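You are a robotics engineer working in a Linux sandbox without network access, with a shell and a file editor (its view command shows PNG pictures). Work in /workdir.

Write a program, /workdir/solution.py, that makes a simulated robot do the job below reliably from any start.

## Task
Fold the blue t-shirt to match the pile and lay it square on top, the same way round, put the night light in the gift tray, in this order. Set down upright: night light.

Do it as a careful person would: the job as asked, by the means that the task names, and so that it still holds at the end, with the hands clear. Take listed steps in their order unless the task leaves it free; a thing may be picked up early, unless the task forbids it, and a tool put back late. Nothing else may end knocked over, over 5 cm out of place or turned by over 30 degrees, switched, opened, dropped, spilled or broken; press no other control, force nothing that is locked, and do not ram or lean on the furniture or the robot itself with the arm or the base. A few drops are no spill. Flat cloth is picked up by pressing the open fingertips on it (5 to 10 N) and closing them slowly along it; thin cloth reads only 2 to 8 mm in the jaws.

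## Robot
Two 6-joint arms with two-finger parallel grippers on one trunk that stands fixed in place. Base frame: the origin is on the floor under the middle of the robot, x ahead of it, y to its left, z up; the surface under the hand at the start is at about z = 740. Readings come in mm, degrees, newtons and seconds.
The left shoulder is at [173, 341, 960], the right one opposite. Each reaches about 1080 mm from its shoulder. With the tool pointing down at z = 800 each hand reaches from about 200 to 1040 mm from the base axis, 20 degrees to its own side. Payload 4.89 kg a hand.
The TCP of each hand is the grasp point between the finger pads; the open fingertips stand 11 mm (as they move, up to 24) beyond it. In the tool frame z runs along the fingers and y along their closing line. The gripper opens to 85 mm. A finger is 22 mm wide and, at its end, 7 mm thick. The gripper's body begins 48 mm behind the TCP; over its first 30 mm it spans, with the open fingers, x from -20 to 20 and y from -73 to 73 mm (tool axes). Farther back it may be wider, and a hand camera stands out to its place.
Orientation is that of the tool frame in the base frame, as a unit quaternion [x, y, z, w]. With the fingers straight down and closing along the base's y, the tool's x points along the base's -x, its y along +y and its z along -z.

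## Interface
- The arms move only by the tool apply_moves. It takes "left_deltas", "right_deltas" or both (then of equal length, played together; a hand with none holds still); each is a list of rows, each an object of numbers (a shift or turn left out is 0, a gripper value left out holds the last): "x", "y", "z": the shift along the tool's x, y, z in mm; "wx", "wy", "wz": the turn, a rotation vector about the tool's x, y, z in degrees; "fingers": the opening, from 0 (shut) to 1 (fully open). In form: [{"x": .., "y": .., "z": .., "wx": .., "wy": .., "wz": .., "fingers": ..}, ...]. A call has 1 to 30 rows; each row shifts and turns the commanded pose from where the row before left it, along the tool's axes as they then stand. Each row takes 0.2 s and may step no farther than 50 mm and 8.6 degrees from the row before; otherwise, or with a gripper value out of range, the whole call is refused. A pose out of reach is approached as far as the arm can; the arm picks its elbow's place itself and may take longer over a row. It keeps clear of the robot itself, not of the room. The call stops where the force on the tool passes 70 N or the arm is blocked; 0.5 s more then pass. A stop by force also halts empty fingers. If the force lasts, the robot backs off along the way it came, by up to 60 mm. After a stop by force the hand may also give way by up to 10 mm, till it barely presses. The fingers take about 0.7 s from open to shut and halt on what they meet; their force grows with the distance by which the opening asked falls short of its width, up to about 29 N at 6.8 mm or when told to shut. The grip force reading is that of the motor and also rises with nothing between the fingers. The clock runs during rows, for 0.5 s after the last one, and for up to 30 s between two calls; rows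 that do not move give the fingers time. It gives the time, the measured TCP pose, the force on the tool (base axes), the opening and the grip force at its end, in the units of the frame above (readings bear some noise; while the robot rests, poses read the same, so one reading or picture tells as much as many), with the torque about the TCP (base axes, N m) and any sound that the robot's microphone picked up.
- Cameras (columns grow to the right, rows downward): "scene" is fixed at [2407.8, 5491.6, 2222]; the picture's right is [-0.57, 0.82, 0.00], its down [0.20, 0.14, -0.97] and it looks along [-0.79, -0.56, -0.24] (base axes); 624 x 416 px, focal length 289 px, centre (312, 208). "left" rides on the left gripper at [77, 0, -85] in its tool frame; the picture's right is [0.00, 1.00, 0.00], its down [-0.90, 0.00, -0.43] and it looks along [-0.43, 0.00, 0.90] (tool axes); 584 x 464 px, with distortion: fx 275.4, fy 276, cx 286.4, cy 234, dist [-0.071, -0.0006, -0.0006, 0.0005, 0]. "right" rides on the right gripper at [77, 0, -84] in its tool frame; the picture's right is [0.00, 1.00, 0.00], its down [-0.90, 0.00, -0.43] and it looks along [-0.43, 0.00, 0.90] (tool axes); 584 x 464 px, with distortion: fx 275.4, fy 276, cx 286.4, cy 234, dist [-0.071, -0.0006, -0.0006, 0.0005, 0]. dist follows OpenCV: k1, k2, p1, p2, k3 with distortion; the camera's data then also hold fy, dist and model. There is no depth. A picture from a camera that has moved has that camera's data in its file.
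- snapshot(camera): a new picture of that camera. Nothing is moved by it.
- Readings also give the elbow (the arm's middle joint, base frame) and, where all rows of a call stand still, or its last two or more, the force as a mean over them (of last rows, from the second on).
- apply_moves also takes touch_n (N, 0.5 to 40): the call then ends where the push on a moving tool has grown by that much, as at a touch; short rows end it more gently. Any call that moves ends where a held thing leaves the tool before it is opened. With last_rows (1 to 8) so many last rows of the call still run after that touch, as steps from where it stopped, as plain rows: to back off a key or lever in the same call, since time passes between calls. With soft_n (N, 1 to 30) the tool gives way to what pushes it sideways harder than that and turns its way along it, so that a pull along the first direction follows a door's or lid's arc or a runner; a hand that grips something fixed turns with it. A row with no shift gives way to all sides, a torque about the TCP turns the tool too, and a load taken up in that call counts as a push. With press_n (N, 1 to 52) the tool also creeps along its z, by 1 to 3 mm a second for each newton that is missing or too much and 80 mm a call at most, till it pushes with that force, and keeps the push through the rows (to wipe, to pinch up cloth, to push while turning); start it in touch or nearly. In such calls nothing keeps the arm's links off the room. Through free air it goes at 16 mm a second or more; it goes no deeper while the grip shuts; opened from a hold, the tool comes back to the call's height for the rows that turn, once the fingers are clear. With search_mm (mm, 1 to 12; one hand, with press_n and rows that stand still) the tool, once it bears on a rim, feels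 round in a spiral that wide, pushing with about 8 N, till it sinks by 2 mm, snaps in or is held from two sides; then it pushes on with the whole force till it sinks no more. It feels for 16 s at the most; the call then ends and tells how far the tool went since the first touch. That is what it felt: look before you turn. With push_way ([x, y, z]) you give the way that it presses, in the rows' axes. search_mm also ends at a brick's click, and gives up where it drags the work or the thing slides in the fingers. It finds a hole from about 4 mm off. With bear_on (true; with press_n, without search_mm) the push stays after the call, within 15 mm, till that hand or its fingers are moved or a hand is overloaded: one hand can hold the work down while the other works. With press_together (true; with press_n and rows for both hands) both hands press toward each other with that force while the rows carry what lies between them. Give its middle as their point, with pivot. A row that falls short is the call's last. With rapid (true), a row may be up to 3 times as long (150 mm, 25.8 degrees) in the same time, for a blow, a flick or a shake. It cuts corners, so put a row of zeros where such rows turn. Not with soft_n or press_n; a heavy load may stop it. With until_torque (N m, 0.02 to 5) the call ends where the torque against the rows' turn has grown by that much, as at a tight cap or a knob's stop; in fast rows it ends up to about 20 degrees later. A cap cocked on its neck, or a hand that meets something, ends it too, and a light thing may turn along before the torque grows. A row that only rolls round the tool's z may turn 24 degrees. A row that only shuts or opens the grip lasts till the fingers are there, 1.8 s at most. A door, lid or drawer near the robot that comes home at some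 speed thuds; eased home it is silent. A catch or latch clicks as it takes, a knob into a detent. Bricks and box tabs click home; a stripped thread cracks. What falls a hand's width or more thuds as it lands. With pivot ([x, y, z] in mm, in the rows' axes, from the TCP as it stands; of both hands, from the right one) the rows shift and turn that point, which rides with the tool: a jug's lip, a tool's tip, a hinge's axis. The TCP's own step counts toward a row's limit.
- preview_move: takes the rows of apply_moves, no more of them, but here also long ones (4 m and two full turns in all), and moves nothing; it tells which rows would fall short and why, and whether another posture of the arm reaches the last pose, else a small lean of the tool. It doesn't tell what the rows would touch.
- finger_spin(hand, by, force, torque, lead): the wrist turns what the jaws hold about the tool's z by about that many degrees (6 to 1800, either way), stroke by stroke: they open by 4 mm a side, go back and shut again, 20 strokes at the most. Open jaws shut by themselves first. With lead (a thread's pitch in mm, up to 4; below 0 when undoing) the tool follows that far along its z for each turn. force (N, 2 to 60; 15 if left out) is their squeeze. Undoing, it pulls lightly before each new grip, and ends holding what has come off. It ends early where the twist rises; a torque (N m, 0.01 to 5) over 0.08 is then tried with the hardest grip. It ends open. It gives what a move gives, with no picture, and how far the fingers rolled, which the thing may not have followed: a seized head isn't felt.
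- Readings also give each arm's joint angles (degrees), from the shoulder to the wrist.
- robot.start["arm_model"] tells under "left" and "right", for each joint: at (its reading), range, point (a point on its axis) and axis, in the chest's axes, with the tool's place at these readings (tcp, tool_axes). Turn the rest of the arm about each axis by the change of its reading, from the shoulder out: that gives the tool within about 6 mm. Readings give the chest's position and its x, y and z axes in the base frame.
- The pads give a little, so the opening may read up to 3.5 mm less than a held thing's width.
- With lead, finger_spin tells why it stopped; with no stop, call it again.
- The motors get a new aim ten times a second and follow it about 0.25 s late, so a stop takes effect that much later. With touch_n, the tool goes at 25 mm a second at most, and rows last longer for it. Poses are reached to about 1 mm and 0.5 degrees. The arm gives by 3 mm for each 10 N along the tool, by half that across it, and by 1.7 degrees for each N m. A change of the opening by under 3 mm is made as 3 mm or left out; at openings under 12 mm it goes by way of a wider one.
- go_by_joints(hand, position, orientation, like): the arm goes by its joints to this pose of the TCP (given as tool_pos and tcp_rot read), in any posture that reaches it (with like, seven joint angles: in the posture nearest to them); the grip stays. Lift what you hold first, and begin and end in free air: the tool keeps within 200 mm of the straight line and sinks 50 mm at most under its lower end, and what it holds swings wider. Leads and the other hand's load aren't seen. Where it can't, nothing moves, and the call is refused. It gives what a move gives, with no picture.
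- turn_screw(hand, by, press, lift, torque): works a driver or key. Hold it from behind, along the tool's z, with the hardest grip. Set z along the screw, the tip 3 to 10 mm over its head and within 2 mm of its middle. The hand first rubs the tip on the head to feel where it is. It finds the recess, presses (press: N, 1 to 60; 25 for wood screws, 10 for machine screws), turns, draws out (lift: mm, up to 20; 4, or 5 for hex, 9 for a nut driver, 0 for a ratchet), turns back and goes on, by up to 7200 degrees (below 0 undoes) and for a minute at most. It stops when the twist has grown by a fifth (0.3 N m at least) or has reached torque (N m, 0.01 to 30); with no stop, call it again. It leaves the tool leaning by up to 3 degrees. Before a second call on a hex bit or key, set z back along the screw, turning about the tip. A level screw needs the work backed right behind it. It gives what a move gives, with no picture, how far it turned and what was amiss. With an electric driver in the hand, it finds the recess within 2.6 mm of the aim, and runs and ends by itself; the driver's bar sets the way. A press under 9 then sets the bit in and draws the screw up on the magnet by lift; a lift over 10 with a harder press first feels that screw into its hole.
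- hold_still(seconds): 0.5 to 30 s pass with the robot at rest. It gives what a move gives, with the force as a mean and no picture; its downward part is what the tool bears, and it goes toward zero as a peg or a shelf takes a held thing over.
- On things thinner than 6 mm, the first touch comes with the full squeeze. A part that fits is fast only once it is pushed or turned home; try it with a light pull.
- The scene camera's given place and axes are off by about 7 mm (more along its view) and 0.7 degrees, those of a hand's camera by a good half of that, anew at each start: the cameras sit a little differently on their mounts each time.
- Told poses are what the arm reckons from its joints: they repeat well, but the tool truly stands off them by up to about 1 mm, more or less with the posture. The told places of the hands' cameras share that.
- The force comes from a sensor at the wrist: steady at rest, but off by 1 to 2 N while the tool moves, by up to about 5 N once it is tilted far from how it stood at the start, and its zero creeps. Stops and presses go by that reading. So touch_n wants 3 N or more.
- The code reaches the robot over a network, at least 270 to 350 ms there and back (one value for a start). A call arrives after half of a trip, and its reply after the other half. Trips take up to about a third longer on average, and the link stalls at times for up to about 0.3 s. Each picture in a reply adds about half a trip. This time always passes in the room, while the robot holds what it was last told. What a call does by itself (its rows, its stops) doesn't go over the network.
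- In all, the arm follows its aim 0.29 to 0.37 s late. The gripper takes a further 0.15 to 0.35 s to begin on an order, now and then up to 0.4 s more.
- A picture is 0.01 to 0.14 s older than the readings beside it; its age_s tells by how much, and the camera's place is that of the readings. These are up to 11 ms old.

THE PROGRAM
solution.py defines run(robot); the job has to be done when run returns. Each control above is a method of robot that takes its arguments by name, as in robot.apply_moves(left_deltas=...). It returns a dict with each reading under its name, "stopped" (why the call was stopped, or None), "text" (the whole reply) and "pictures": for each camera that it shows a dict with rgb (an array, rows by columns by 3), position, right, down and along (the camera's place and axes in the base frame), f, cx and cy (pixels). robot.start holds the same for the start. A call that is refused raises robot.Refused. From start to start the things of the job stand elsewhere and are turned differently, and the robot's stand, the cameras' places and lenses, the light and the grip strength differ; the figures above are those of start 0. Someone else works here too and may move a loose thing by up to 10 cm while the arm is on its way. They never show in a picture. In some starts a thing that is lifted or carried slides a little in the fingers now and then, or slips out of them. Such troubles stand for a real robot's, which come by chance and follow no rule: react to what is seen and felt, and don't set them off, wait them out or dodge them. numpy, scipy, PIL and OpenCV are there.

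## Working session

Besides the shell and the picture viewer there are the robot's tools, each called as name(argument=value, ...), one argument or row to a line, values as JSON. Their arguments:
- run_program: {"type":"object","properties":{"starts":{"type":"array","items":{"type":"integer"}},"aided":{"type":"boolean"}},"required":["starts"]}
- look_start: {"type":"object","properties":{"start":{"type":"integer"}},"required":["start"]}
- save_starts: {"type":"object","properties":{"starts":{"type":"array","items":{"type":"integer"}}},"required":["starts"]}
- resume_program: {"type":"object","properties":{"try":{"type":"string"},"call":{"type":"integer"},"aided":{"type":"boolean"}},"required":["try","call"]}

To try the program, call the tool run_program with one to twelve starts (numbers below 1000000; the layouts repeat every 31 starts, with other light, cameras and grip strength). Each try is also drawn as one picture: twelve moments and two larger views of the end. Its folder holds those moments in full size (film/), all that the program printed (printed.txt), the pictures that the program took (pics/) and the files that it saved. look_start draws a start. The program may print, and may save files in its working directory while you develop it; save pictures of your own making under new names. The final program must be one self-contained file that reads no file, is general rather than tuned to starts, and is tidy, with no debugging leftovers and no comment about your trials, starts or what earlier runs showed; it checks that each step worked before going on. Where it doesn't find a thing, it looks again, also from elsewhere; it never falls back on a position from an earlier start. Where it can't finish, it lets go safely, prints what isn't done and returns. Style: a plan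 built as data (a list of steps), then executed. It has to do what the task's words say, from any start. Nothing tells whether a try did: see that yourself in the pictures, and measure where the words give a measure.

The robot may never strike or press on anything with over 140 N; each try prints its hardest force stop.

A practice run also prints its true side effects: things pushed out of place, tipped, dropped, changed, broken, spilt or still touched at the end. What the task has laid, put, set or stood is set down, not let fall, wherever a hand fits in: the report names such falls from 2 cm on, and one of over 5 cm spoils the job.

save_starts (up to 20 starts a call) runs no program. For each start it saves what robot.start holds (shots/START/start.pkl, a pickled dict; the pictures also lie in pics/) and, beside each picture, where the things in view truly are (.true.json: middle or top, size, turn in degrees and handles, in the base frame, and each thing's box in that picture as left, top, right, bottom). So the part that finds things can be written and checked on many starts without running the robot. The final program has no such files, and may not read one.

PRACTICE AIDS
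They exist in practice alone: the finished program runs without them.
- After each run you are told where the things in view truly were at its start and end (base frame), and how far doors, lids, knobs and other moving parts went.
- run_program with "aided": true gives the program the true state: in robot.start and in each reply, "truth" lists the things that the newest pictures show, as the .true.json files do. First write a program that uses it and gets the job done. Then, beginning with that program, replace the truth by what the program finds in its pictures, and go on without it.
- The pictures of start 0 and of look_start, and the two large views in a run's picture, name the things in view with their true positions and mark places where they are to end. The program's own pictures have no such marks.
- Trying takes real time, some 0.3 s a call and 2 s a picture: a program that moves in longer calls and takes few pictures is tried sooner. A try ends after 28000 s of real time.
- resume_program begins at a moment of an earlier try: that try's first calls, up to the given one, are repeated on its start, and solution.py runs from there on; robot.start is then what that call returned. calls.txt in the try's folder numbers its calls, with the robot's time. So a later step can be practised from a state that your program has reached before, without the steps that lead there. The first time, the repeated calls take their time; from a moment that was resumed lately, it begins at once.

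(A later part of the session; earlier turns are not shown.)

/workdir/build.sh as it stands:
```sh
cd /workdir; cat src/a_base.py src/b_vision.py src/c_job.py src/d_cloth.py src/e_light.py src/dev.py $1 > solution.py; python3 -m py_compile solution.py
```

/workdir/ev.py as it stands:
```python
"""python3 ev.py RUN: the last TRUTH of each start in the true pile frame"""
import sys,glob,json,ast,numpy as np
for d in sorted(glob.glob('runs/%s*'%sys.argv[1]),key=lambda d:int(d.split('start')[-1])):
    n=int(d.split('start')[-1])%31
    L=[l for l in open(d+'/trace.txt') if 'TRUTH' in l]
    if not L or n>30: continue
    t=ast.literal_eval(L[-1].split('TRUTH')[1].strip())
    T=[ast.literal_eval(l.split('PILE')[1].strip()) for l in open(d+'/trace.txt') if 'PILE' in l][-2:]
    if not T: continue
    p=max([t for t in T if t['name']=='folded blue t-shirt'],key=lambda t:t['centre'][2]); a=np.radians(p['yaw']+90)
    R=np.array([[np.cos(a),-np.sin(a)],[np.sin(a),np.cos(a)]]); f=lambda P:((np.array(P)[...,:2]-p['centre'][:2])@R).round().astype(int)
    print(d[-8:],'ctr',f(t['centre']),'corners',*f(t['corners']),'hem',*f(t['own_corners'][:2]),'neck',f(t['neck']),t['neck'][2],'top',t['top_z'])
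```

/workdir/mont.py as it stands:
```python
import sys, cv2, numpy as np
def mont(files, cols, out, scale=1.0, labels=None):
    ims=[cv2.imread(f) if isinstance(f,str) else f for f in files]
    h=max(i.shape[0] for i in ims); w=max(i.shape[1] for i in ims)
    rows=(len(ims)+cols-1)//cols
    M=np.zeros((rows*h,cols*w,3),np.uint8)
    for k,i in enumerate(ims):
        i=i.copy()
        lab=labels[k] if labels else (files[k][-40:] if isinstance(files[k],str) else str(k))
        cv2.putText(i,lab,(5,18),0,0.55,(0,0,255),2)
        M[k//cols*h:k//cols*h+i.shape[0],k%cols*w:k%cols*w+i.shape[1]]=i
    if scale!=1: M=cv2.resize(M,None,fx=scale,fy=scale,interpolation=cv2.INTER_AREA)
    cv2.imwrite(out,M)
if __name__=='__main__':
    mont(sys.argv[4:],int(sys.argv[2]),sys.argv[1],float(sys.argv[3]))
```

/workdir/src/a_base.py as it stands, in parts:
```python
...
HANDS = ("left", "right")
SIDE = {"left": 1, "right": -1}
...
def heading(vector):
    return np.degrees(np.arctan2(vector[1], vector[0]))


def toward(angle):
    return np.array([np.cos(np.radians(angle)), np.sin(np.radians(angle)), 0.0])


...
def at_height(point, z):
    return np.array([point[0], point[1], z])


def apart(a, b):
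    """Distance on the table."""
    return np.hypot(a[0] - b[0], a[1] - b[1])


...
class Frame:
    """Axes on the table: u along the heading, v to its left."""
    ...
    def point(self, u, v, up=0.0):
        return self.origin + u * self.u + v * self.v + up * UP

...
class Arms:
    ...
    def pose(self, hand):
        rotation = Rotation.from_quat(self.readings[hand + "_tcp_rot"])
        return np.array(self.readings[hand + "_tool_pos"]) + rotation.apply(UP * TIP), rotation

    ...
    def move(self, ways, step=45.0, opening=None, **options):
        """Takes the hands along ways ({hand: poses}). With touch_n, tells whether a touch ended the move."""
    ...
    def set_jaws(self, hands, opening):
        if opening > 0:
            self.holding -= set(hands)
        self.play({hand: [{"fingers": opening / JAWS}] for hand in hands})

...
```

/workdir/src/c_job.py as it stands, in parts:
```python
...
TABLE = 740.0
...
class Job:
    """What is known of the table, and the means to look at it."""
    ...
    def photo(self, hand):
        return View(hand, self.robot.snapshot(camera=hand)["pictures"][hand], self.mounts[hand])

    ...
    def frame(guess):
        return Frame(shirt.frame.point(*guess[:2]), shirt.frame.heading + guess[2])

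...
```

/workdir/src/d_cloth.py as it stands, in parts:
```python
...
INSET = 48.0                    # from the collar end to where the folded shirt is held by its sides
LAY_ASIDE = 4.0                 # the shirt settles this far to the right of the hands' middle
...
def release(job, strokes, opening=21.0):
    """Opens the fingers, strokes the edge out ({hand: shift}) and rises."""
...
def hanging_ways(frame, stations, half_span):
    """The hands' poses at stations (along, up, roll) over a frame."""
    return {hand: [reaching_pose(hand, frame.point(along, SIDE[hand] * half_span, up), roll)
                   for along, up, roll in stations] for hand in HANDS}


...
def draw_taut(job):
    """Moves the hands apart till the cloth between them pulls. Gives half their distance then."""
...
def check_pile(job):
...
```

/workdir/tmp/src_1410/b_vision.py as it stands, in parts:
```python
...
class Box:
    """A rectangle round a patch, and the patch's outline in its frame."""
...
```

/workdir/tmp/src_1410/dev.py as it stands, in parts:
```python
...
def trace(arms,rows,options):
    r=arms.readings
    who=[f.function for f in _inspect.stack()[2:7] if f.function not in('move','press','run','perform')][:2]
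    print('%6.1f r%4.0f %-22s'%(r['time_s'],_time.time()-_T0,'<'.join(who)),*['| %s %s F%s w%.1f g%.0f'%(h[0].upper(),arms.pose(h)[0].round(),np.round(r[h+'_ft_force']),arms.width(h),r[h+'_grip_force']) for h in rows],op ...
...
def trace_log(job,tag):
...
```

```bash
cd /workdir && for d in runs/052_* runs/04[0-9]_*; do [ -f $d/trace.txt ] && echo "$d $(grep -E '^ +taut' $d/trace.txt | tr -s ' ' | tr '\n' ';') $(grep TRUTH $d/trace.txt | tail -1 | grep -o "top_z': [0-9]*")"; done | grep taut; python3 - <<'E'
import glob,cv2
from mont import mont
ims=[];lab=[]
import re
for s in (49,50,19,78,93,126):
    d=f'runs/052_start{s}'
    L=open(d+'/calls.txt').read().splitlines()
    print(s,len(L))
E
```

```text
runs/052_start100  taut 148 164; taut 162 167; top_z': 816
runs/052_start105  taut 148 163; taut 161 167; top_z': 814
runs/052_start124  taut 149 158; taut 158 165; top_z': 814
runs/052_start126  taut 141 155; taut 155 157; top_z': 823
runs/052_start137  taut 153 163; taut 162 163; top_z': 815
runs/052_start19  taut 151 160; taut 156 160; top_z': 812
runs/052_start49  taut 156 162; taut 163 167; top_z': 824
runs/052_start50  taut 153 167; taut 166 172; top_z': 817
runs/052_start78  taut 151 160; taut 157 160; top_z': 816
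runs/052_start79  taut 144 157; taut 154 158; top_z': 813
runs/052_start93  taut 149 161; taut 159 163; top_z': 818
runs/052_start99  taut 145 157; taut 155 161; top_z': 814
runs/041_start100  taut 155 172; taut hem [ 1 34 25] [-16 -44 31] sleeves [ 17 50 -73] [ 8 -34 -93] neck [-43 2 12]; taut 169 175; top_z': 812
runs/041_start101  taut 149 158; taut hem [-1 27 36] [-19 -32 20] sleeves [ 18 41 -84] [ 4 -47 -81] neck [-50 -6 1]; taut 155 160; top_z': 816
runs/041_start102  taut 154 168; taut hem [-9 38 37] [ -6 -37 31] sleeves [ 15 36 -83] [ -4 -58 -75] neck [-42 -4 12]; taut 167 171; top_z': 812
runs/041_start104  taut 143 156; taut hem [-19 29 31] [ -7 -32 24] sleeves [ 22 32 -88] [ 9 -42 -78] neck [-49 -4 18]; taut 154 157; top_z': 812
runs/041_start105  taut 146 159; taut hem [-3 24 32] [-15 -36 27] sleeves [ 1 50 -71] [ 5 -44 -72] neck [-43 -8 16]; taut 159 163; top_z': 814
runs/041_start107  taut 152 163; taut hem [-1 26 31] [-24 -40 24] sleeves [ 23 17 -111] [ -6 -36 -102] neck [-37 -9 5]; taut 161 165; top_z': 813
runs/041_start19  taut 143 158; taut hem [ 8 27 30] [-15 -30 21] sleeves [ 22 31 -86] [ -5 -36 -86] neck [-33 -2 24]; taut 156 164; top_z': 815
runs/041_start38  taut 146 162; taut hem [ 2 22 23] [-14 -35 24] sleeves [ 5 51 -69] [ 1 -43 -83] neck [-33 -2 22]; taut 160 165; top_z': 813
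runs/041_start93  taut 150 169; taut hem [-7 32 28] [ 2 -36 38] sleeves [ 9 57 -66] [ 2 -32 -87] neck [-53 0 10]; taut 167 179; top_z': 808
runs/041_start95  taut 151 162; taut hem [ 1 28 30] [-10 -28 25] sleeves [ 17 31 -92] [ 5 -43 -76] neck [-43 -14 12]; taut 160 163; top_z': 820
runs/041_start97  taut 155 163; taut hem [-19 36 34] [ -8 -27 22] sleeves [ 19 30 -93] [ 3 -48 -80] neck [-46 -6 4]; taut 158 162; top_z': 814
runs/041_start99  taut 147 161; taut hem [-17 28 28] [-12 -30 27] sleeves [ 20 45 -78] [ 0 -38 -77] neck [-45 -3 13]; taut 158 166; top_z': 813
runs/043_start100  taut 147 162; taut hem [ 2 25 29] [-23 -42 27] sleeves [ 20 17 -90] [ 4 -39 -68] neck [-44 -5 2]; taut 157 164; top_z': 813
runs/043_start108  taut 146 161; taut hem [-7 24 27] [-23 -31 7] sleeves [ 23 16 -89] [ 0 -21 -110] neck [-39 -3 11]; taut 160 161; top_z': 816
runs/043_start125  taut 143 155; taut hem [ 2 22 34] [-26 -33 15] sleeves [ 0 51 -79] [ -1 -42 -83] neck [-31 -5 11]; taut 155 161; top_z': 813
runs/043_start127  taut 144 155; taut hem [-5 23 21] [ -5 -30 32] sleeves [ 24 37 -82] [ 0 -32 -83] neck [-35 8 17]; taut 153 160; top_z': 812
runs/043_start136  taut 149 161; taut hem [-5 26 29] [-18 -41 24] sleeves [ 21 19 -98] [ 0 -41 -95] neck [-39 -17 10]; taut 161 164; top_z': 814
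runs/043_start47  taut 148 158; taut hem [10 30 35] [ -9 -26 25] sleeves [ 17 33 -87] [ -8 -49 -78] neck [-44 -1 14]; taut 157 160; top_z': 814
runs/043_start48  taut 146 154; taut hem [ 4 23 26] [ -7 -30 24] sleeves [ 15 47 -75] [ 5 -46 -72] neck [-53 -3 5]; taut 152 154; top_z': 814
runs/043_start49  taut 145 159; taut hem [ 6 27 31] [-14 -26 21] sleeves [ 25 22 -92] [ 4 -41 -83] neck [-46 -6 9]; taut 158 162; top_z': 815
runs/043_start50  taut 153 166; taut hem [ 1 45 27] [ 7 -34 23] sleeves [ 23 34 -85] [ 12 -36 -85] neck [-49 2 16]; taut 164 169; top_z': 811
runs/043_start51  taut 149 165; taut hem [-1 31 35] [ -6 -34 26] sleeves [ 17 19 -98] [ 7 -53 -71] neck [-49 -12 12]; taut 164 167; top_z': 812
runs/043_start93  taut 149 157; taut hem [-6 23 32] [-27 -34 13] sleeves [ 20 14 -104] [-11 -61 -68] neck [-38 -11 -3]; taut 156 161; top_z': 813
runs/043_start99  taut 146 154; taut hem [-7 23 27] [-13 -34 31] sleeves [ 21 35 -85] [ 3 -41 -74] neck [-50 -9 4]; taut 154 160; top_z': 813
runs/046_start100  taut 148 186; taut hem [-21 64 1] [ 58 39 -109] sleeves [ -10 34 -102] [ 3 126 -186] neck [-13 58 -48]; taut 184 225; top_z': 846
runs/046_start124  taut 146 156; taut hem [-15 24 25] [-19 -36 15] sleeves [ 27 4 -97] [ -4 -41 -85] neck [-48 -5 -1]; taut 153 161; top_z': 815
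runs/046_start126  taut 149 182; taut hem [ 3 38 49] [-22 -42 20] sleeves [ 15 30 -93] [ -2 -64 -79] neck [-39 -6 9]; taut 180 187; top_z': 811
runs/046_start128  taut 148 164; taut hem [-9 31 32] [ -5 -29 29] sleeves [ 20 30 -96] [ 5 -47 -85] neck [-44 -3 6]; taut 162 165; top_z': 821
runs/046_start131  taut 147 158; taut hem [13 24 29] [-26 -45 24] sleeves [ 11 43 -85] [ 7 -38 -89] neck [-43 -4 7]; taut 155 160; top_z': 814
runs/046_start137  taut 153 190; taut hem [-39 57 27] [-11 -46 16] sleeves [ 19 -35 -143] [ -12 -74 -104] neck [-52 -48 -53]; taut 184 186; top_z': 832
runs/046_start49  taut 149 163; taut hem [-6 36 32] [-16 -36 22] sleeves [ 19 42 -80] [ 11 -41 -85] neck [-48 -11 6]; taut 161 165; top_z': 812
runs/046_start51  taut 153 166; taut hem [ 9 34 38] [-18 -42 21] sleeves [ 21 23 -93] [ 1 -47 -94] neck [-38 -8 3]; taut 164 168; top_z': 815
runs/046_start78  taut 151 168; taut hem [-26 48 25] [-18 -37 25] sleeves [ 20 39 -79] [ 4 -48 -76] neck [-44 5 14]; taut 166 173; top_z': 813
runs/046_start79  taut 147 158; taut hem [ 5 25 30] [-14 -27 17] sleeves [ 24 39 -91] [ -1 -42 -76] neck [-50 0 5]; taut 156 161; top_z': 819
runs/046_start81  taut 147 160; taut hem [ 0 26 31] [-18 -34 26] sleeves [ 20 25 -88] [ -6 -42 -68] neck [-46 -14 11]; taut 158 163; top_z': 818
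runs/046_start99  taut 146 165; taut hem [-20 41 32] [ -5 -34 44] sleeves [ 12 60 -69] [ 2 -41 -75] neck [-37 6 17]; taut 164 177; top_z': 814
49 201
50 208
19 215
78 201
93 200
126 219
```

```bash
cd /workdir && grep -h "^LOGS" runs/04[136]_start100/solution.py runs/0[34]*/solution.py | sort | uniq -c; grep -E "^ +(pinch|raised|free|taut|over|low|down) hem" runs/0[34]*/trace.txt | grep -v "taut hem" | sed 's/hem.*neck/neck/' | cut -c6-100 | head -80
```

```text
     51 LOGS={'raised':('left','right'),'taut':('left','right'),'over':('left','right')}
     66 LOGS={}
032_start32/trace.txt:   raised neck [-52  -1 -29]
032_start32/trace.txt:   over neck [-48 -10   9]
032_start38/trace.txt:   raised neck [-49   4 -24]
032_start38/trace.txt:   over neck [-35   3  18]
032_start41/trace.txt:   raised neck [-49   2 -29]
032_start41/trace.txt:   over neck [ -3  -3 -15]
032_start62/trace.txt:   raised neck [-48   9 -26]
032_start62/trace.txt:   over neck [-31   8  19]
032_start64/trace.txt:   raised neck [-50   5 -30]
032_start64/trace.txt:   over neck [-14   4 -16]
032_start66/trace.txt:   raised neck [-50   3 -36]
032_start66/trace.txt:   over neck [-52   2   3]
032_start68/trace.txt:   raised neck [-51   6 -26]
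032_start68/trace.txt:   over neck [-46   3   7]
032_start71/trace.txt:   raised neck [-49   4 -31]
032_start71/trace.txt:   over neck [-57   6  -1]
032_start73/trace.txt:   raised neck [-51  -5 -31]
032_start73/trace.txt:   over neck [-46  -9  10]
032_start74/trace.txt:   raised neck [-47   1 -26]
032_start74/trace.txt:   over neck [-45  -4   2]
032_start75/trace.txt:   raised neck [-53   0 -28]
032_start75/trace.txt:   over neck [-44  -2  10]
032_start77/trace.txt:   raised neck [-53  -6 -28]
032_start77/trace.txt:   over neck [-47  -9  14]
041_start100/trace.txt:   raised neck [-49   4 -35]
041_start100/trace.txt:   over neck [-43   1   6]
041_start101/trace.txt:   raised neck [-52  -3 -32]
041_start101/trace.txt:   over neck [-51  -6  -5]
041_start102/trace.txt:   raised neck [-49  -1 -28]
041_start102/trace.txt:   over neck [-41  -2  10]
041_start104/trace.txt:   raised neck [-53   0 -25]
041_start104/trace.txt:   over neck [-45  -1  16]
041_start105/trace.txt:   raised neck [-51  -2 -38]
041_start105/trace.txt:   over neck [-49  -7  12]
041_start107/trace.txt:   raised neck [-36  -9 -31]
041_start107/trace.txt:   over neck [-37  -8   4]
041_start19/trace.txt:   raised neck [-52  -1 -29]
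041_start19/trace.txt:   over neck [-33   4  22]
041_start38/trace.txt:   raised neck [-51   2 -31]
041_start38/trace.txt:   over neck [-35  -2  19]
041_start93/trace.txt:   raised neck [-52  -3 -33]
041_start93/trace.txt:   over neck [-54  -3   4]
041_start95/trace.txt:   raised neck [-51  -8 -33]
041_start95/trace.txt:   over neck [-55 -10  -2]
041_start97/trace.txt:   raised neck [-45  -6 -34]
041_start97/trace.txt:   over neck [-48  -5  -9]
041_start99/trace.txt:   raised neck [-49   4 -21]
041_start99/trace.txt:   over neck [-46  -4  12]
043_start100/trace.txt:   raised neck [-44  -2 -33]
043_start100/trace.txt:   over neck [-44  -5   0]
043_start108/trace.txt:   raised neck [-49   2 -34]
043_start108/trace.txt:   over neck [-43  -2   2]
043_start125/trace.txt:   raised neck [-41   0 -28]
043_start125/trace.txt:   over neck [-37  -4   5]
043_start127/trace.txt:   raised neck [-49   8 -22]
043_start127/trace.txt:   over neck [-38   7  12]
043_start136/trace.txt:   raised neck [-50 -13 -33]
043_start136/trace.txt:   over neck [-43 -16   4]
043_start47/trace.txt:   raised neck [-50   2 -25]
043_start47/trace.txt:   over neck [-49  -1   8]
043_start48/trace.txt:   raised neck [-49  -1 -31]
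043_start48/trace.txt:   over neck [-55  -2   2]
043_start49/trace.txt:   raised neck [-47  -3 -32]
043_start49/trace.txt:   over neck [-48  -5   7]
043_start50/trace.txt:   raised neck [-51   3 -29]
043_start50/trace.txt:   over neck [-46   6  15]
043_start51/trace.txt:   raised neck [-50  -6 -31]
043_start51/trace.txt:   over neck [-45  -8  13]
043_start93/trace.txt:   raised neck [-39  -9 -31]
043_start93/trace.txt:   over neck [-38 -10  -9]
043_start99/trace.txt:   raised neck [-49  -5 -28]
043_start99/trace.txt:   over neck [-52  -9   2]
046_start100/trace.txt:   raised neck [-46   5 -40]
046_start100/trace.txt:   raised neck [-5 24  7]
046_start100/trace.txt:   over neck [-14  65 -47]
046_start124/trace.txt:   raised neck [-50   1 -31]
046_start124/trace.txt:   over neck [-49  -6  -6]
046_start126/trace.txt:   raised neck [-47  -1 -36]
046_start126/trace.txt:   over neck [-42  -6   8]
046_start128/trace.txt:   raised neck [-46  -2 -30]
```

```bash
cd /workdir && python3 - <<'E'
import cv2,glob
from mont import mont
ims=[];lab=[]
for s,ns in ((49,(153,155,186)),):
    for n in ns:
        ims.append(cv2.imread(f'runs/052_start{s}/pics/{n:03d}_right.png')); lab.append(f'{s} {n}')
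import os
for s in (50,19):
    fs=sorted(glob.glob(f'runs/052_start{s}/pics/*_right.png'))
    print(s,[os.path.basename(f)[:3] for f in fs])
    print(open(f'runs/052_start{s}/calls.txt').read()[-200:])
mont(ims,3,'tmp/m1.png',1,labels=lab)
E
```

```text
50 ['000', '003', '014', '017', '020', '022', '030', '058', '082', '105', '114', '135', '138', '146', '155', '165', '168', '196', '199', '203', '224', '226', '228', '233', '238', '240', '242', '244']
.8 s apply_moves
201 433.1 s snapshot
202 434.9 s apply_moves
203 435.3 s snapshot
204 437.6 s apply_moves
205 438.0 s snapshot
206 439.8 s apply_moves
207 441.1 s apply_moves
208 443.9 s apply_moves

19 ['000', '003', '014', '017', '020', '022', '030', '057', '089', '111', '121', '142', '144', '152', '161', '171', '174', '203', '206', '209', '230', '232', '234', '239', '245', '247', '249', '252']
.6 s apply_moves
208 445.0 s snapshot
209 446.6 s apply_moves
210 447.0 s snapshot
211 449.3 s apply_moves
212 449.7 s snapshot
213 451.5 s apply_moves
214 452.8 s apply_moves
215 455.6 s apply_moves
```

View /workdir/tmp/m1.png

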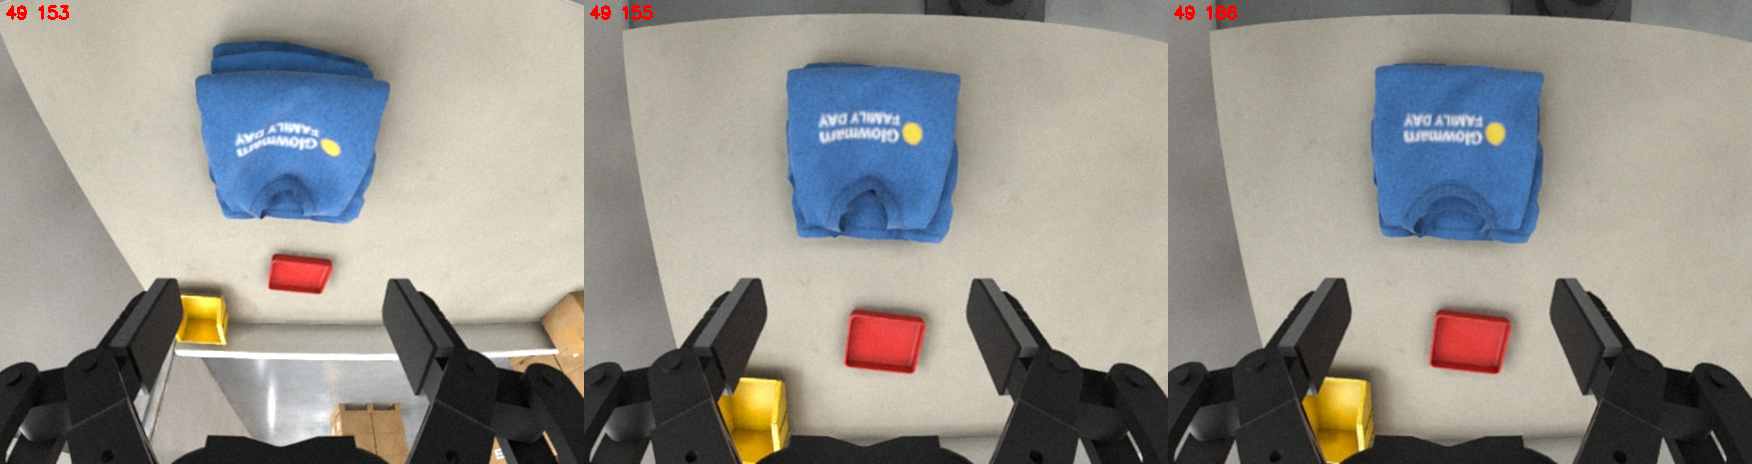

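```bash
cd /workdir && python3 ev.py 032 | cut -c1-170; for i in 7 8 9 10; do echo "--- x$i"; cat x$i.py; done; cat lt.sh; grep -n "mounts" runs/052_start49/trace.txt runs/052_start50/trace.txt; awk 'NR>=100 && NR<=130' runs/052_start49/calls.txt | tr '\n' ';'
```

```text
_start32 ctr [-9 -7] corners [123 -79] [ 96 120] [-115   90] [-106 -114] hem [120  64] [109 -26] neck [103  -1] 791 top 815
_start38 ctr [-13   5] corners [ 111 -109] [118  97] [-114  115] [-119  -89] hem [115  34] [109 -45] neck [100  10] 787 top 812
_start41 ctr [-7  2] corners [ 113 -105] [121 103] [-108  105] [-107  -99] hem [114  47] [109 -48] neck [106  11] 787 top 817
_start62 ctr [150 434] corners [257 533] [ 21 533] [ 25 334] [256 331] hem [ 19 481] [ 24 399] neck [ 30 445] 742 top 774
_start64 ctr [-11   7] corners [113 -98] [116 106] [-111  109] [-109  -93] hem [107  45] [105 -34] neck [101  12] 787 top 815
_start66 ctr [-7  0] corners [ 115 -115] [123  91] [-108  109] [-107  -94] hem [119  29] [110 -51] neck [101   4] 789 top 813
_start71 ctr [-10  -2] corners [ 117 -104] [120 106] [-109  101] [-104 -102] hem [116  49] [110 -40] neck [94 -1] 797 top 820
_start73 ctr [-11   0] corners [116 -99] [112 108] [-111  103] [-115 -100] hem [112  47] [108 -45] neck [104  -9] 789 top 814
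_start74 ctr [-14   2] corners [ 107 -105] [110 100] [-115  107] [-115  -94] hem [114  58] [102 -34] neck [101   8] 789 top 815
_start75 ctr [62 97] corners [148 131] [ 49 193] [ 41 -37] [ 88 -44] hem [ 66 184] [93 26] neck [ 53 151] 1110 top 1194
_start77 ctr [-11  -4] corners [115  91] [-115  104] [-113  -97] [ 112 -108] hem [111  27] [106 -43] neck [103  -9] 788 top 813
--- x7

def run(robot):
    job=Job(robot); arms=job.arms
    job.mounts={k:np.array(v) for k,v in zip(HANDS,MOUNTS)}
    job.pile=Box(Frame(np.array(PILE+[775.]),0),240,217); F=job.pile.frame
    arms.move({'left':[reaching_pose('left',F.point(40,84,90),180)]})
    for u in (60,66,72,78,84,90,96):
        tip=F.point(u,84,21); d=heading(tip-SHOULDER['left']); lean,need=least_lean('left',tip,pointing_down(0),d)
        r=robot.preview_move(left_deltas=[row_between(arms.pose('left'),(tip,side_grip('left',lean,180,d)))])
        trace_text(f"{u} {lean} {need:.0f} {r['text'][:250]}")
    arms.park()
    smooth(job)
    check_pile(job); side_views(job,job.pile.frame.origin)
MOUNTS=[[0.3, 0.6, 0.4, 2.7, 0.4, 2.9],[0 , 0.2, 0.4, 2.2, 2.4, -3.4]]; PILE=[613 , -567.8]
--- x8
LOGS={'raised':('left','right'),'taut':('left','right'),'over':('left','right')}
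_cp=check_pile
def _chk(job): _cp(job); side_views(job,job.pile.frame.origin)
[s for s in PLAN if s.check is check_pile][0].check=_chk
--- x9

def run(robot):
    job=Job(robot); arms=job.arms
    def jaws(*os,**kw):
        t=arms.readings['time_s']
        rows=[{"fingers":o/85} if o is not None else {} for o in os]
        r=robot.apply_moves(right_deltas=rows,left_deltas=rows,**kw); arms.readings.update(r)
        return f"{os[0] if len(os)==1 else os}: {r['time_s']-t:.1f}s {r['left_grip_width']}/{r['left_grip_force']:.0f} {r['right_grip_width']}/{r['right_grip_force']:.0f}"
    for rep in range(4):
      for seq in ([14,0],[17,0],[11,4,0.8],[11,7.5,4,0.5],[11,5.5,0]):
        trace_text(" | ".join(jaws(e) for e in seq))
--- x10

PLAN=PLAN[-3:]
_init=Job.__init__
def _ini(self,robot):
    _init(self,robot)
    self.mounts={'left': np.array([ 0.1, -0.4,  0.1,  0.8,  1.1, -2.7]), 'right': np.array([-0.2,  0.5,  0.5, -2.6,  1.1,  2.1])}
    if LAST:
        self.arms.readings=LAST[0].arms.readings; self.light=LAST[0].light; self.tray=LAST[0].tray
    LAST[:]=[self]
LAST=[]
Job.__init__=_ini
def _photo(self, hand):
    r=self.robot.snapshot(camera=hand)
    for t in r.get('truth') or []:
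        if t['name']=='night light': trace_text('      TRUE %s yaw %s tilt %s'%(t['centre'],t['yaw'],t['tilt']))
    return View(hand, r["pictures"][hand], self.mounts[hand])
Job.photo=_photo
def topple(job,place,head,hand='right'):
    find_tray(job); find_light(job)
    if job.light[1]>120: shift_light(job,'left',HANDOVER)
    grip=light_grip(job,hand,RIGHTING[hand]); take_light(job,hand,grip)
    carry(job,hand,[(at_height(p,GRIP_LEVEL+38),grip) for p in (job.light,HANDOVER,RIGHTING[hand])]); set_down(job,hand)
    yaw=heading(job.light-SHOULDER[hand])
    first,last=(leaned(pointing_down(yaw),lean,yaw) for lean in (-58,32))
    take_light(job,hand,last,last.apply(UP)*9-UP*12)
    tip=job.arms.pose(hand)[0]+UP*26
    carry(job,hand,[(tip,last),(tip,first)]); set_down(job,hand)
    find_light(job)
    turn=wrap(head-job.fallen); y0=job.fallen if abs(turn)<=90 else wrap(job.fallen+180*np.sign(-turn)*0)
    y0=wrap(job.fallen)
    if abs(wrap(y0+turn))>120: y0=wrap(y0+90*np.sign(-turn))  # by its ends
    if ENDS: y0=wrap(job.fallen+(90 if abs(wrap(job.fallen+90+turn))<=90 else -90))
    off=UP*(GRIP_LEVEL-LYING_LEVEL)-toward(job.fallen)*9
    take_light(job,hand,pointing_down(y0),off,76)
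    g=within_reach(hand,at_height(place,GRIP_LEVEL),pointing_down(y0+turn))
    carry(job,hand,[(job.light+off+UP*38,pointing_down(y0)),(at_height(HANDOVER,GRIP_LEVEL+38),pointing_down(y0+turn/2)),(at_height(place,GRIP_LEVEL+38),g)])
    job.arms.shift({hand:-UP*42},step=2,touch_n=4); job.arms.set_jaws([hand],job.arms.width(hand)+8); job.arms.rise([hand],TABLE+130)
_run=run
T=Frame(np.array([915.8,-490.4,740]),-24)
CASES=[((951,-391),-110,False),(T.point(10,0),50,False),(T.point(0,37),-24,True),(T.point(0,77),156,True)]
def run(robot):
    global ENDS
    job=Job(robot)
    for place,head,ENDS in CASES:
        trace_text(f'######## {place} {head}')
        try: topple(LAST[0],place,head)
        except Trouble as t:
            trace_text(f'HARNESS {t}'); let_go(LAST[0])
        trace_text('######## go')
        _run(robot)
cat runs/$1/printed.txt; awk '/######## go/{f=1} /######## [^g]/{f=0;print} /HARNESS/{print} f' runs/$1/trace.txt | grep -vE "park<|rise<|look<|overviews|^   dome \[|^   tray|set_jaws<let_go|set_jaws<set_down|w(70|58|76|57|75)\.. g0 *$" | sed -E 's/ r *[0-9]+ / /; s/stopped in row.*/STOP/; s/\{.touch_n.: (.)\}/t\1/; s/ +/ /g' | uniq | cut -c1-130
runs/052_start49/trace.txt:9:   mounts {'left': array([ 0.4, -0.2,  0.6,  0.3, -2.2, -2.8]), 'right': array([-0.4,  0.5,  0.1, -0.7,  0.5,  5.8])} agreeing 0.99
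runs/052_start50/trace.txt:9:   mounts {'left': array([-0.1, -0.7, -0. ,  0.8, -3.7,  3.3]), 'right': array([ 0. ,  0.1,  0.2, -2. , -1.6, -0.5])} agreeing 1.00
100 225.9 s apply_moves;101 226.3 s snapshot;102 227.0 s snapshot;103 229.0 s apply_moves;104 231.9 s apply_moves;105 235.1 s apply_moves;106 238.1 s apply_moves;107 240.6 s apply_moves;108 242.7 s apply_moves;109 244.3 s apply_moves;110 246.7 s apply_moves;111 249.8 s apply_moves;112 251.8 s apply_moves;113 256.0 s apply_moves;114 256.4 s snapshot;115 261.3 s apply_moves;116 263.4 s apply_moves;117 264.6 s apply_moves;118 266.6 s apply_moves;119 267.8 s apply_moves;120 269.4 s apply_moves;121 275.2 s apply_moves;122 277.0 s apply_moves;123 277.4 s snapshot;124 279.4 s apply_moves;125 279.8 s snapshot;126 286.5 s apply_moves;127 287.9 s apply_moves;128 289.1 s apply_moves;129 290.5 s apply_moves;130 291.8 s apply_moves;
```

```bash
cd /workdir && cat > x11.py <<'E'

LOGS={k:('left',) for k in ('raised','free','taut','over','s1','s2','s3','s4','s5','low','down','open')}
def run(robot):
    job=Job(robot); arms=job.arms
    job.mounts={k:np.array(v) for k,v in zip(HANDS,MOUNTS)}
    job.pile=PILE; arms.holding=set(HANDS)
    pack=Box(None,PL,219); along = pack.length / 2 - INSET
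    left, right = (at_height(arms.pose(hand)[0]+toward(-SIDE[hand]*75)*1.5,TABLE) for hand in HANDS)
    line, half_span = Frame((left + right) / 2, heading(left - right) - 90), apart(left, right) / 2
    hang = pack.length - INSET
    clear = job.pile.frame.origin[2] - TABLE + hang + 45
    arms.move(hanging_ways(line, [(15, 60, 30)], half_span + 4), step=35)
    trace_log(job, "raised")
    arms.move(hanging_ways(line, [(60, 130, 60), (120, hang + 15, 90), (120, clear, 90)], half_span + 7), step=35)
    trace_log(job, "free")
    half_span = draw_taut(job)
    trace_log(job, "taut")
    start, end = -pack.length / 2 - 13, along - 5
    stations = [(start, hang + 45, 90), (start, hang, 90), (start + 25, hang - 22, 100), (start + 55, hang - 48, 110),
                ((start + end) / 2 + 35, hang / 2 - 10, 135), (end - 4, 34, 180)]
    line = Frame(job.pile.frame.point(0, LAY_ASIDE), job.pile.frame.heading)
    arms.move(hanging_ways(line, stations[:1], half_span), step=35)
    trace_log(job, "over")
    arms.move(hanging_ways(line, stations[1:], half_span), step=25)
    trace_log(job, "low"); job.photo('right')
    arms.move(hanging_ways(line, [(end, 21, 180)], draw_taut(job)), step=25)
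    trace_log(job, "down")
    arms.set_jaws(HANDS,18); trace_log(job,'open')
    release(job, {hand: job.pile.frame.v * SIDE[hand] * 35 for hand in HANDS}, opening=18)
    check_pile(job)
MOUNTS=[[ 0.4, -0.2,  0.6,  0.3, -2.2, -2.8],[-0.4,  0.5,  0.1, -0.7,  0.5,  5.8]]
PILE=Box(Frame(np.array([592.3,-436.5,775.]),-3.3),239.5,217.3); PL=245
E
bash build.sh x11.py
```

```text
(no output)
```

resume_program(
  try="052_start49",
  call=109,
  aided=true,
)

```text
start 49: the program ran to its end; ended at 284 s after 22 calls; force stops 0; side effects: none; picture: runs/053_start49/film.png
truly, at the start (base frame, mm): blue t-shirt middle [722.0, 17.0, 742.0], its own corners (two of the hem, then the upper outer ends) [[474.0, -180.0, 742.0], [452.0, 184.0, 742.0], [832.0, 299.0, 743.0], [865.0, -249.0, 743.0]], the middle of its top edge [946.0, 31.0, 742.0], 100% lying open; night light middle [724.0, 392.0, 768.0], turned 164.0 degrees; works tray top [907.0, -409.0, 744.0], turned -98.0 degrees; folded blue t-shirt middle [595.0, -433.0, 771.0], turned -93.0 degrees; folded blue t-shirt middle [592.0, -445.0, 750.0], turned -96.0 degrees
truly, at the end (base frame, mm): blue t-shirt middle [584.0, -431.0, 797.0], its own corners (two of the hem, then the upper outer ends) [[703.0, -393.0, 796.0], [698.0, -469.0, 791.0], [546.0, -413.0, 786.0], [550.0, -452.0, 796.0]], the middle of its top edge [650.0, -440.0, 791.0], 26% lying open; works tray top [907.0, -409.0, 744.0], turned -98.0 degrees; folded blue t-shirt middle [595.0, -433.0, 771.0], turned -93.0 degrees; folded blue t-shirt middle [592.0, -445.0, 750.0], turned -96.0 degrees; gift tray middle [907.0, -409.0, 751.0], turned -98.0 degrees
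```

```bash
cd /workdir; grep -E "^ +\w+ hem|taut [0-9]|on pile" runs/053_start49/trace.txt | cut -c1-200; ls runs/053_start49/pics/*.png | tr '\n' ' '; python3 - <<'E'
import cv2,glob
from mont import mont
fs=sorted(glob.glob('runs/053_start49/pics/*_left.png'))+sorted(glob.glob('runs/053_start49/pics/*_right.png'))
fs=[f for f in fs if '/000_' not in f]
mont([cv2.imread(f) for f in fs],3,'tmp/m1.png',1,labels=[f[-13:] for f in fs])
E
```

```text
   raised hem [-43  42  -3] [-46 -47 -13] sleeves [ 45  58 -31] [ 48 -48 -36] neck [-51  -5 -33]
   free hem [-8 33 28] [-18 -29  22] sleeves [ 17  42 -90] [ -6 -44 -83] neck [-64  -8  -3]
   taut 156 163
   taut hem [-5 36 30] [-11 -29  22] sleeves [ 23  41 -87] [  0 -34 -98] neck [-57  -8   3]
   over hem [-6 34 27] [ -9 -27  24] sleeves [ 22  38 -90] [  -4  -34 -102] neck [-59  -6   1]
   low hem [36 45  1] [ 37 -37  -4] sleeves [-116   17  -22] [-110  -23  -12] neck [-11 -10  -9]
   taut 163 166
   down hem [37 45  0] [ 39 -40  -4] sleeves [-116   16  -11] [-110  -23   -1] neck [-10  -8  -6]
   open hem [38 44  0] [ 38 -30  -6] sleeves [-117   15  -11] [-111  -23   -1] neck [-12  -4  -6]
   on pile [1.3 5.6] excess -14 12 turn 0.9
runs/053_start49/pics/140_left.png runs/053_start49/pics/142_left.png runs/053_start49/pics/145_left.png runs/053_start49/pics/147_left.png runs/053_start49/pics/149_left.png runs/053_start49/pics/150_right.png runs/053_start49/pics/154_left.png runs/053_start49/pics/156_left.png runs/053_start49/pics/163_right.png 
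```

View /workdir/tmp/m1.png

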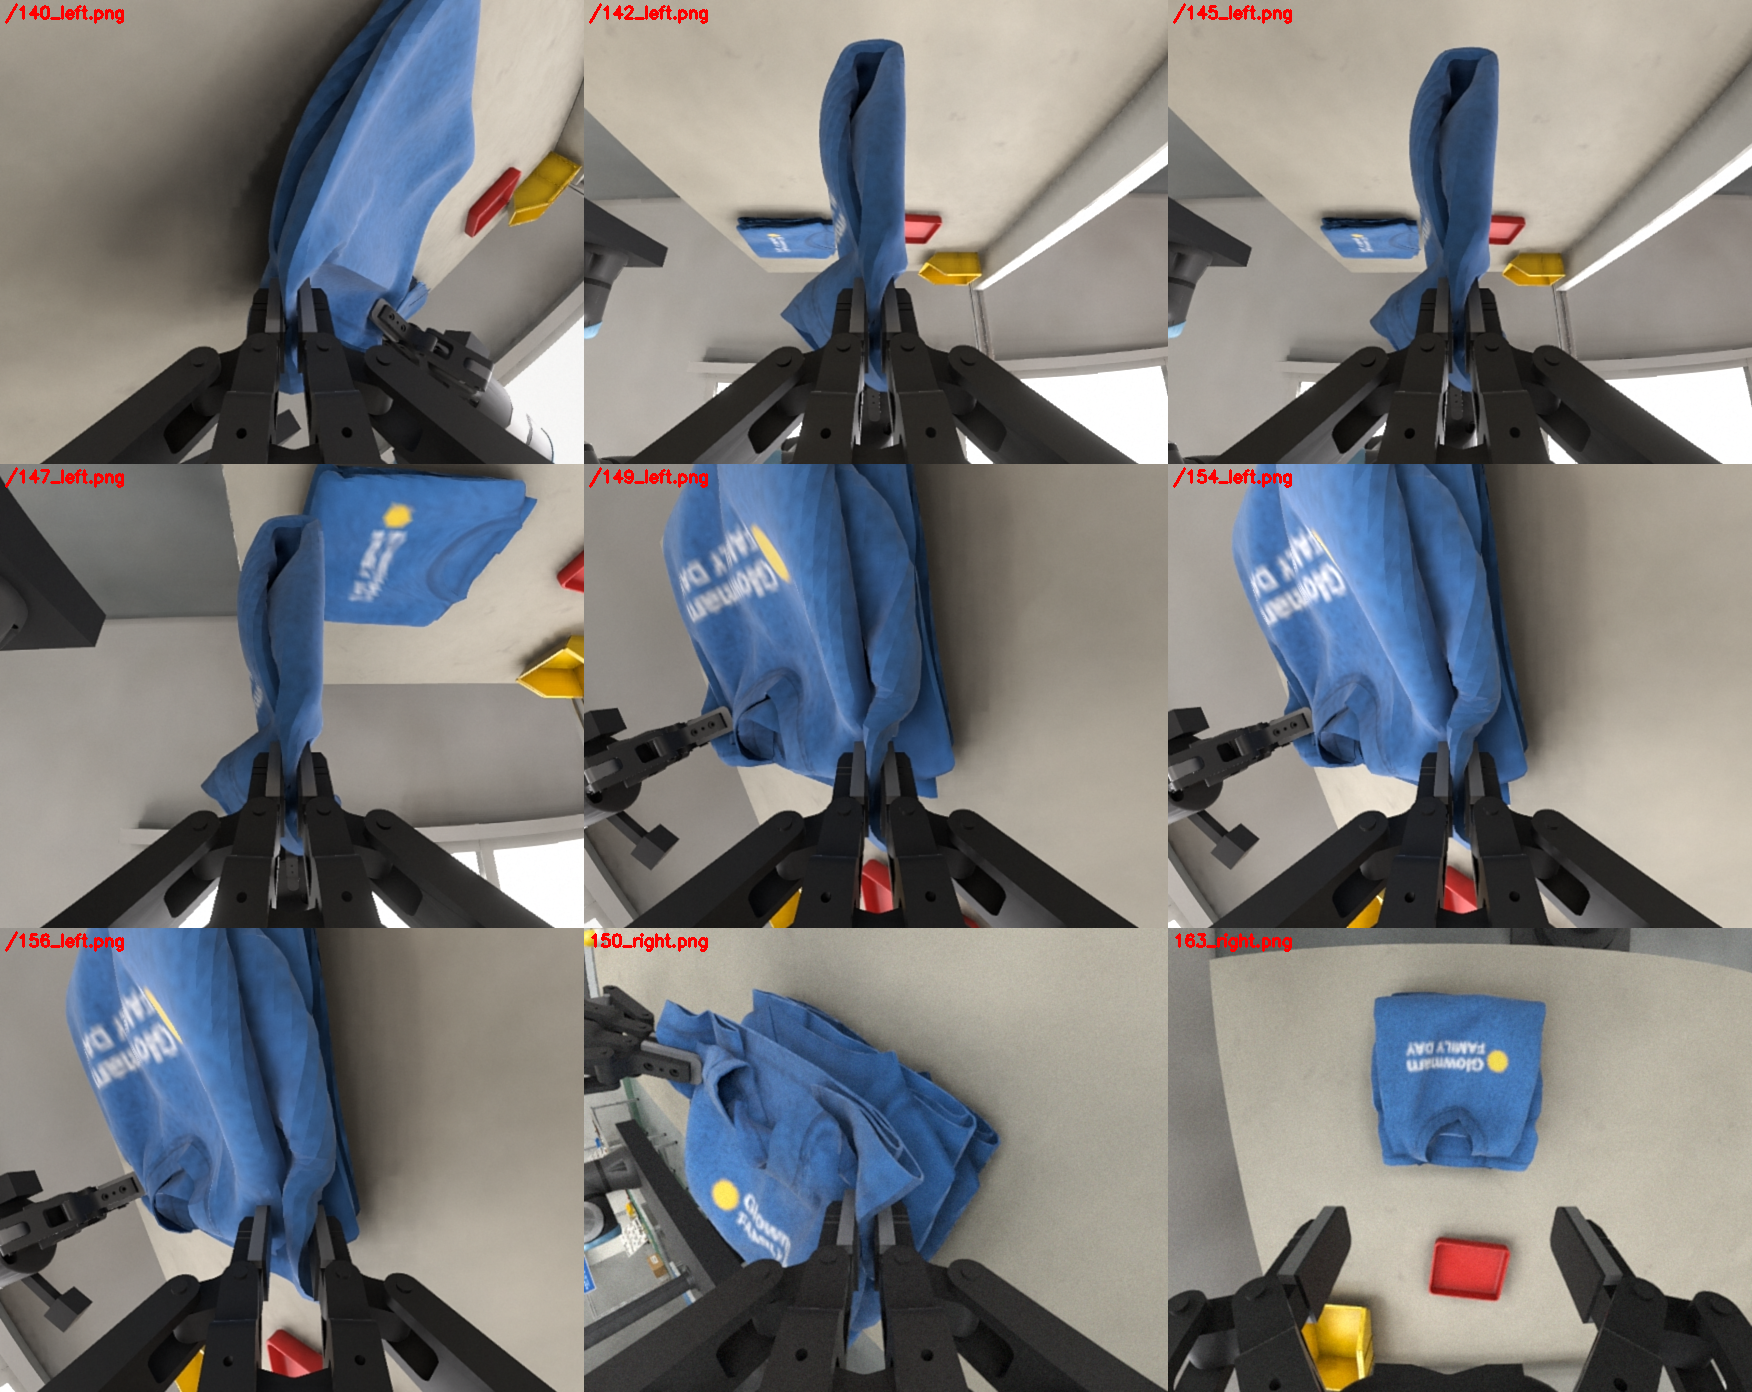

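```bash
cd /workdir && cut -c1-150 runs/053_start49/trace.txt; python3 - <<'E'
import re
s=open('x11.py').read()
s=s.replace("""    stations = [(start, hang + 45, 90), (start, hang, 90), (start + 25, hang - 22, 100), (start + 55, hang - 48, 110),
                ((start + end) / 2 + 35, hang / 2 - 10, 135), (end - 4, 34, 180)]
""","""    stations = [(start, hang + 45, 90), (start, hang, 110), (start + 25, hang - 22, 135), (start + 55, hang - 48, 160),
                ((start + end) / 2 + 35, hang / 2 - 10, 180), (end - 4, 34, 180)]
""")
s=s.replace("""    arms.move(hanging_ways(line, stations[1:], half_span), step=25)
""","""    arms.move(hanging_ways(line, stations[1:4], half_span), step=25)
    trace_log(job, "s3")
    arms.move(hanging_ways(line, stations[4:5], half_span), step=25)
    trace_log(job, "s4")
    arms.move(hanging_ways(line, stations[5:], half_span), step=25)
""")
s=s.replace("('raised','free','taut','over','s1','s2','s3','s4','s5','low','down','open')","('over','s3','s4','low')")
open('x11.py','w').write(s)
E
bash build.sh x11.py
```

```text
 246.5 r 710 <module><_run_code     | L [698.  89. 794.] F[ 0.  0. -1.] w5.2 g39 | R [685. -60. 793.] F[ 1.  0. -1.] w5.6 g39  
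   raised hem [-43  42  -3] [-46 -47 -13] sleeves [ 45  58 -31] [ 48 -48 -36] neck [-51  -5 -33]
 250.2 r 763 <module><_run_code     | L [ 804.   83. 1017.] F[-0. -2. -2.] w4.9 g39 | R [ 791.  -72. 1017.] F[ 2.  2. -2.] w5.2 g39  
   free hem [-8 33 28] [-18 -29  22] sleeves [ 17  42 -90] [ -6 -44 -83] neck [-64  -8  -3]
 253.0 r 796 shift<draw_taut        | L [ 804.   86. 1016.] F[-0. -3. -2.] w4.9 g39 | R [ 790.  -77. 1016.] F[ 2.  4. -1.] w5.2 g40 {'touch_n': 3} sto
   taut 156 163
   taut hem [-5 36 30] [-11 -29  22] sleeves [ 23  41 -87] [  0 -34 -98] neck [-57  -8   3]
 257.8 r 858 <module><_run_code     | L [ 463. -345. 1015.] F[-0. -1. -1.] w4.9 g40 | R [ 453. -504. 1021.] F[ 1.  3. -1.] w5.2 g39  
   over hem [-6 34 27] [ -9 -27  24] sleeves [ 22  38 -90] [  -4  -34 -102] neck [-59  -6   1]
 262.9 r 925 <module><_run_code     | L [ 663. -355.  809.] F[-1. -3. -1.] w4.9 g39 | R [ 653. -517.  808.] F[ 1.  4. -1.] w5.6 g39  
   low hem [36 45  1] [ 37 -37  -4] sleeves [-116   17  -22] [-110  -23  -12] neck [-11 -10  -9]
 266.2 r 964 shift<draw_taut        | L [ 663. -353.  809.] F[-1. -3. -1.] w4.9 g38 | R [ 653. -519.  808.] F[ 1.  5. -0.] w5.6 g39 {'touch_n': 3} sto
   taut 163 166
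 267.4 r 977 <module><_run_code     | L [ 667. -354.  796.] F[-1. -3.  0.] w4.9 g39 | R [ 657. -518.  797.] F[1. 5. 0.] w5.6 g39  
   down hem [37 45  0] [ 39 -40  -4] sleeves [-116   16  -11] [-110  -23   -1] neck [-10  -8  -6]
 270.0 r1009 set_jaws<<module>      | L [ 667. -354.  796.] F[-0.  2. -1.] w17.5 g0 | R [ 657. -518.  797.] F[ 1.  0. -0.] w18.5 g0  
   open hem [38 44  0] [ 38 -30  -6] sleeves [-117   15  -11] [-111  -23   -1] neck [-12  -4  -6]
 271.8 r1028 set_jaws<release       | L [ 667. -354.  796.] F[-1.  2. -1.] w17.5 g0 | R [ 657. -518.  797.] F[ 1. -0. -0.] w18.5 g0  
 273.0 r1040 shift<release          | L [ 669. -318.  796.] F[-0.  2. -1.] w17.5 g0 | R [ 655. -556.  798.] F[ 1. -0. -1.] w18.5 g0  
 274.8 r1049 shift<release          | L [ 669. -317.  897.] F[-1.  1. -1.] w17.5 g0 | R [ 656. -555.  898.] F[ 1. -0. -0.] w18.5 g0  
 280.4 r1056 park<release           | L [ 477.  429. 1020.] F[ 1. -0. -0.] w85.0 g0 | R [ 480. -431. 1020.] F[ 0. -0. -1.] w85.0 g0  
 283.1 r1059 look<find              | R [ 648. -437. 1053.] F[ 0.  0. -1.] w85.0 g0  
   on pile [1.3 5.6] excess -14 12 turn 0.9
   TRUTH {'centre': [584, -431, 797], 'corners': [[710, -329, 786], [495, -326, 800], [492, -530, 805], [700, -536, 789]], 'top_z': 828, 'own_corners'
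   PILE {'name': 'folded blue t-shirt', 'centre': [595.0, -433.0, 771.0], 'yaw': -93.0}
   PILE {'name': 'folded blue t-shirt', 'centre': [592.0, -445.0, 750.0], 'yaw': -96.0}
   ring 0.2 0.0
```

resume_program(
  try="052_start49",
  call=109,
  aided=true,
)

```text
start 49: the program ran to its end; ended at 284 s after 21 calls; force stops 0; side effects: none; picture: runs/054_start49/film.png
truly, at the start (base frame, mm): blue t-shirt middle [722.0, 17.0, 742.0], its own corners (two of the hem, then the upper outer ends) [[474.0, -180.0, 742.0], [452.0, 184.0, 742.0], [832.0, 299.0, 743.0], [865.0, -249.0, 743.0]], the middle of its top edge [946.0, 31.0, 742.0], 100% lying open; night light middle [724.0, 392.0, 768.0], turned 164.0 degrees; works tray top [907.0, -409.0, 744.0], turned -98.0 degrees; folded blue t-shirt middle [595.0, -433.0, 771.0], turned -93.0 degrees; folded blue t-shirt middle [592.0, -445.0, 750.0], turned -96.0 degrees
truly, at the end (base frame, mm): blue t-shirt middle [584.0, -433.0, 795.0], its own corners (two of the hem, then the upper outer ends) [[704.0, -393.0, 796.0], [701.0, -470.0, 791.0], [572.0, -395.0, 786.0], [551.0, -461.0, 791.0]], the middle of its top edge [665.0, -440.0, 787.0], 27% lying open; works tray top [907.0, -409.0, 744.0], turned -98.0 degrees; folded blue t-shirt middle [595.0, -433.0, 771.0], turned -93.0 degrees; folded blue t-shirt middle [592.0, -445.0, 750.0], turned -96.0 degrees; gift tray middle [907.0, -409.0, 751.0], turned -98.0 degrees
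```

```bash
cd /workdir && cat > v11.sh <<'E'
grep -E "^ +\w+ hem|taut [0-9]|on pile" runs/$1/trace.txt | cut -c1-200; python3 ev.py $1; python3 - $1 <<'P'
import cv2,glob,sys
from mont import mont
fs=sorted(glob.glob('runs/%s/pics/*t.png'%sys.argv[1]))
fs=[f for f in fs if '/000_' not in f]
mont([cv2.imread(f) for f in fs],3,'tmp/m1.png',1,labels=[f[-13:] for f in fs])
P
E
bash v11.sh 054_start49
```

```text
   taut 156 164
   over hem [-6 37 25] [ -9 -27  25] sleeves [ 21  36 -91] [  -6  -32 -103] neck [-56  -5   5]
   s3 hem [34 41  5] [ 33 -35   7] sleeves [-12  37 -88] [-44 -27 -98] neck [ -5 -12  -6]
   s4 hem [38 45  0] [ 34 -37   3] sleeves [-65  37 -68] [-88 -31 -70] neck [ 1 -7 -8]
   low hem [38 44  1] [ 34 -37   4] sleeves [-89  36 -22] [-109  -32  -17] neck [ 1 -7 -8]
   taut 162 165
   on pile [1.6 5.4] excess -10 3 turn 3.3
_start49 ctr [-11  -1] corners [112 -98] [107 111] [-109   96] [-104 -108] hem [107  46] [108 -31] neck [70 -3] 787 top 826
```

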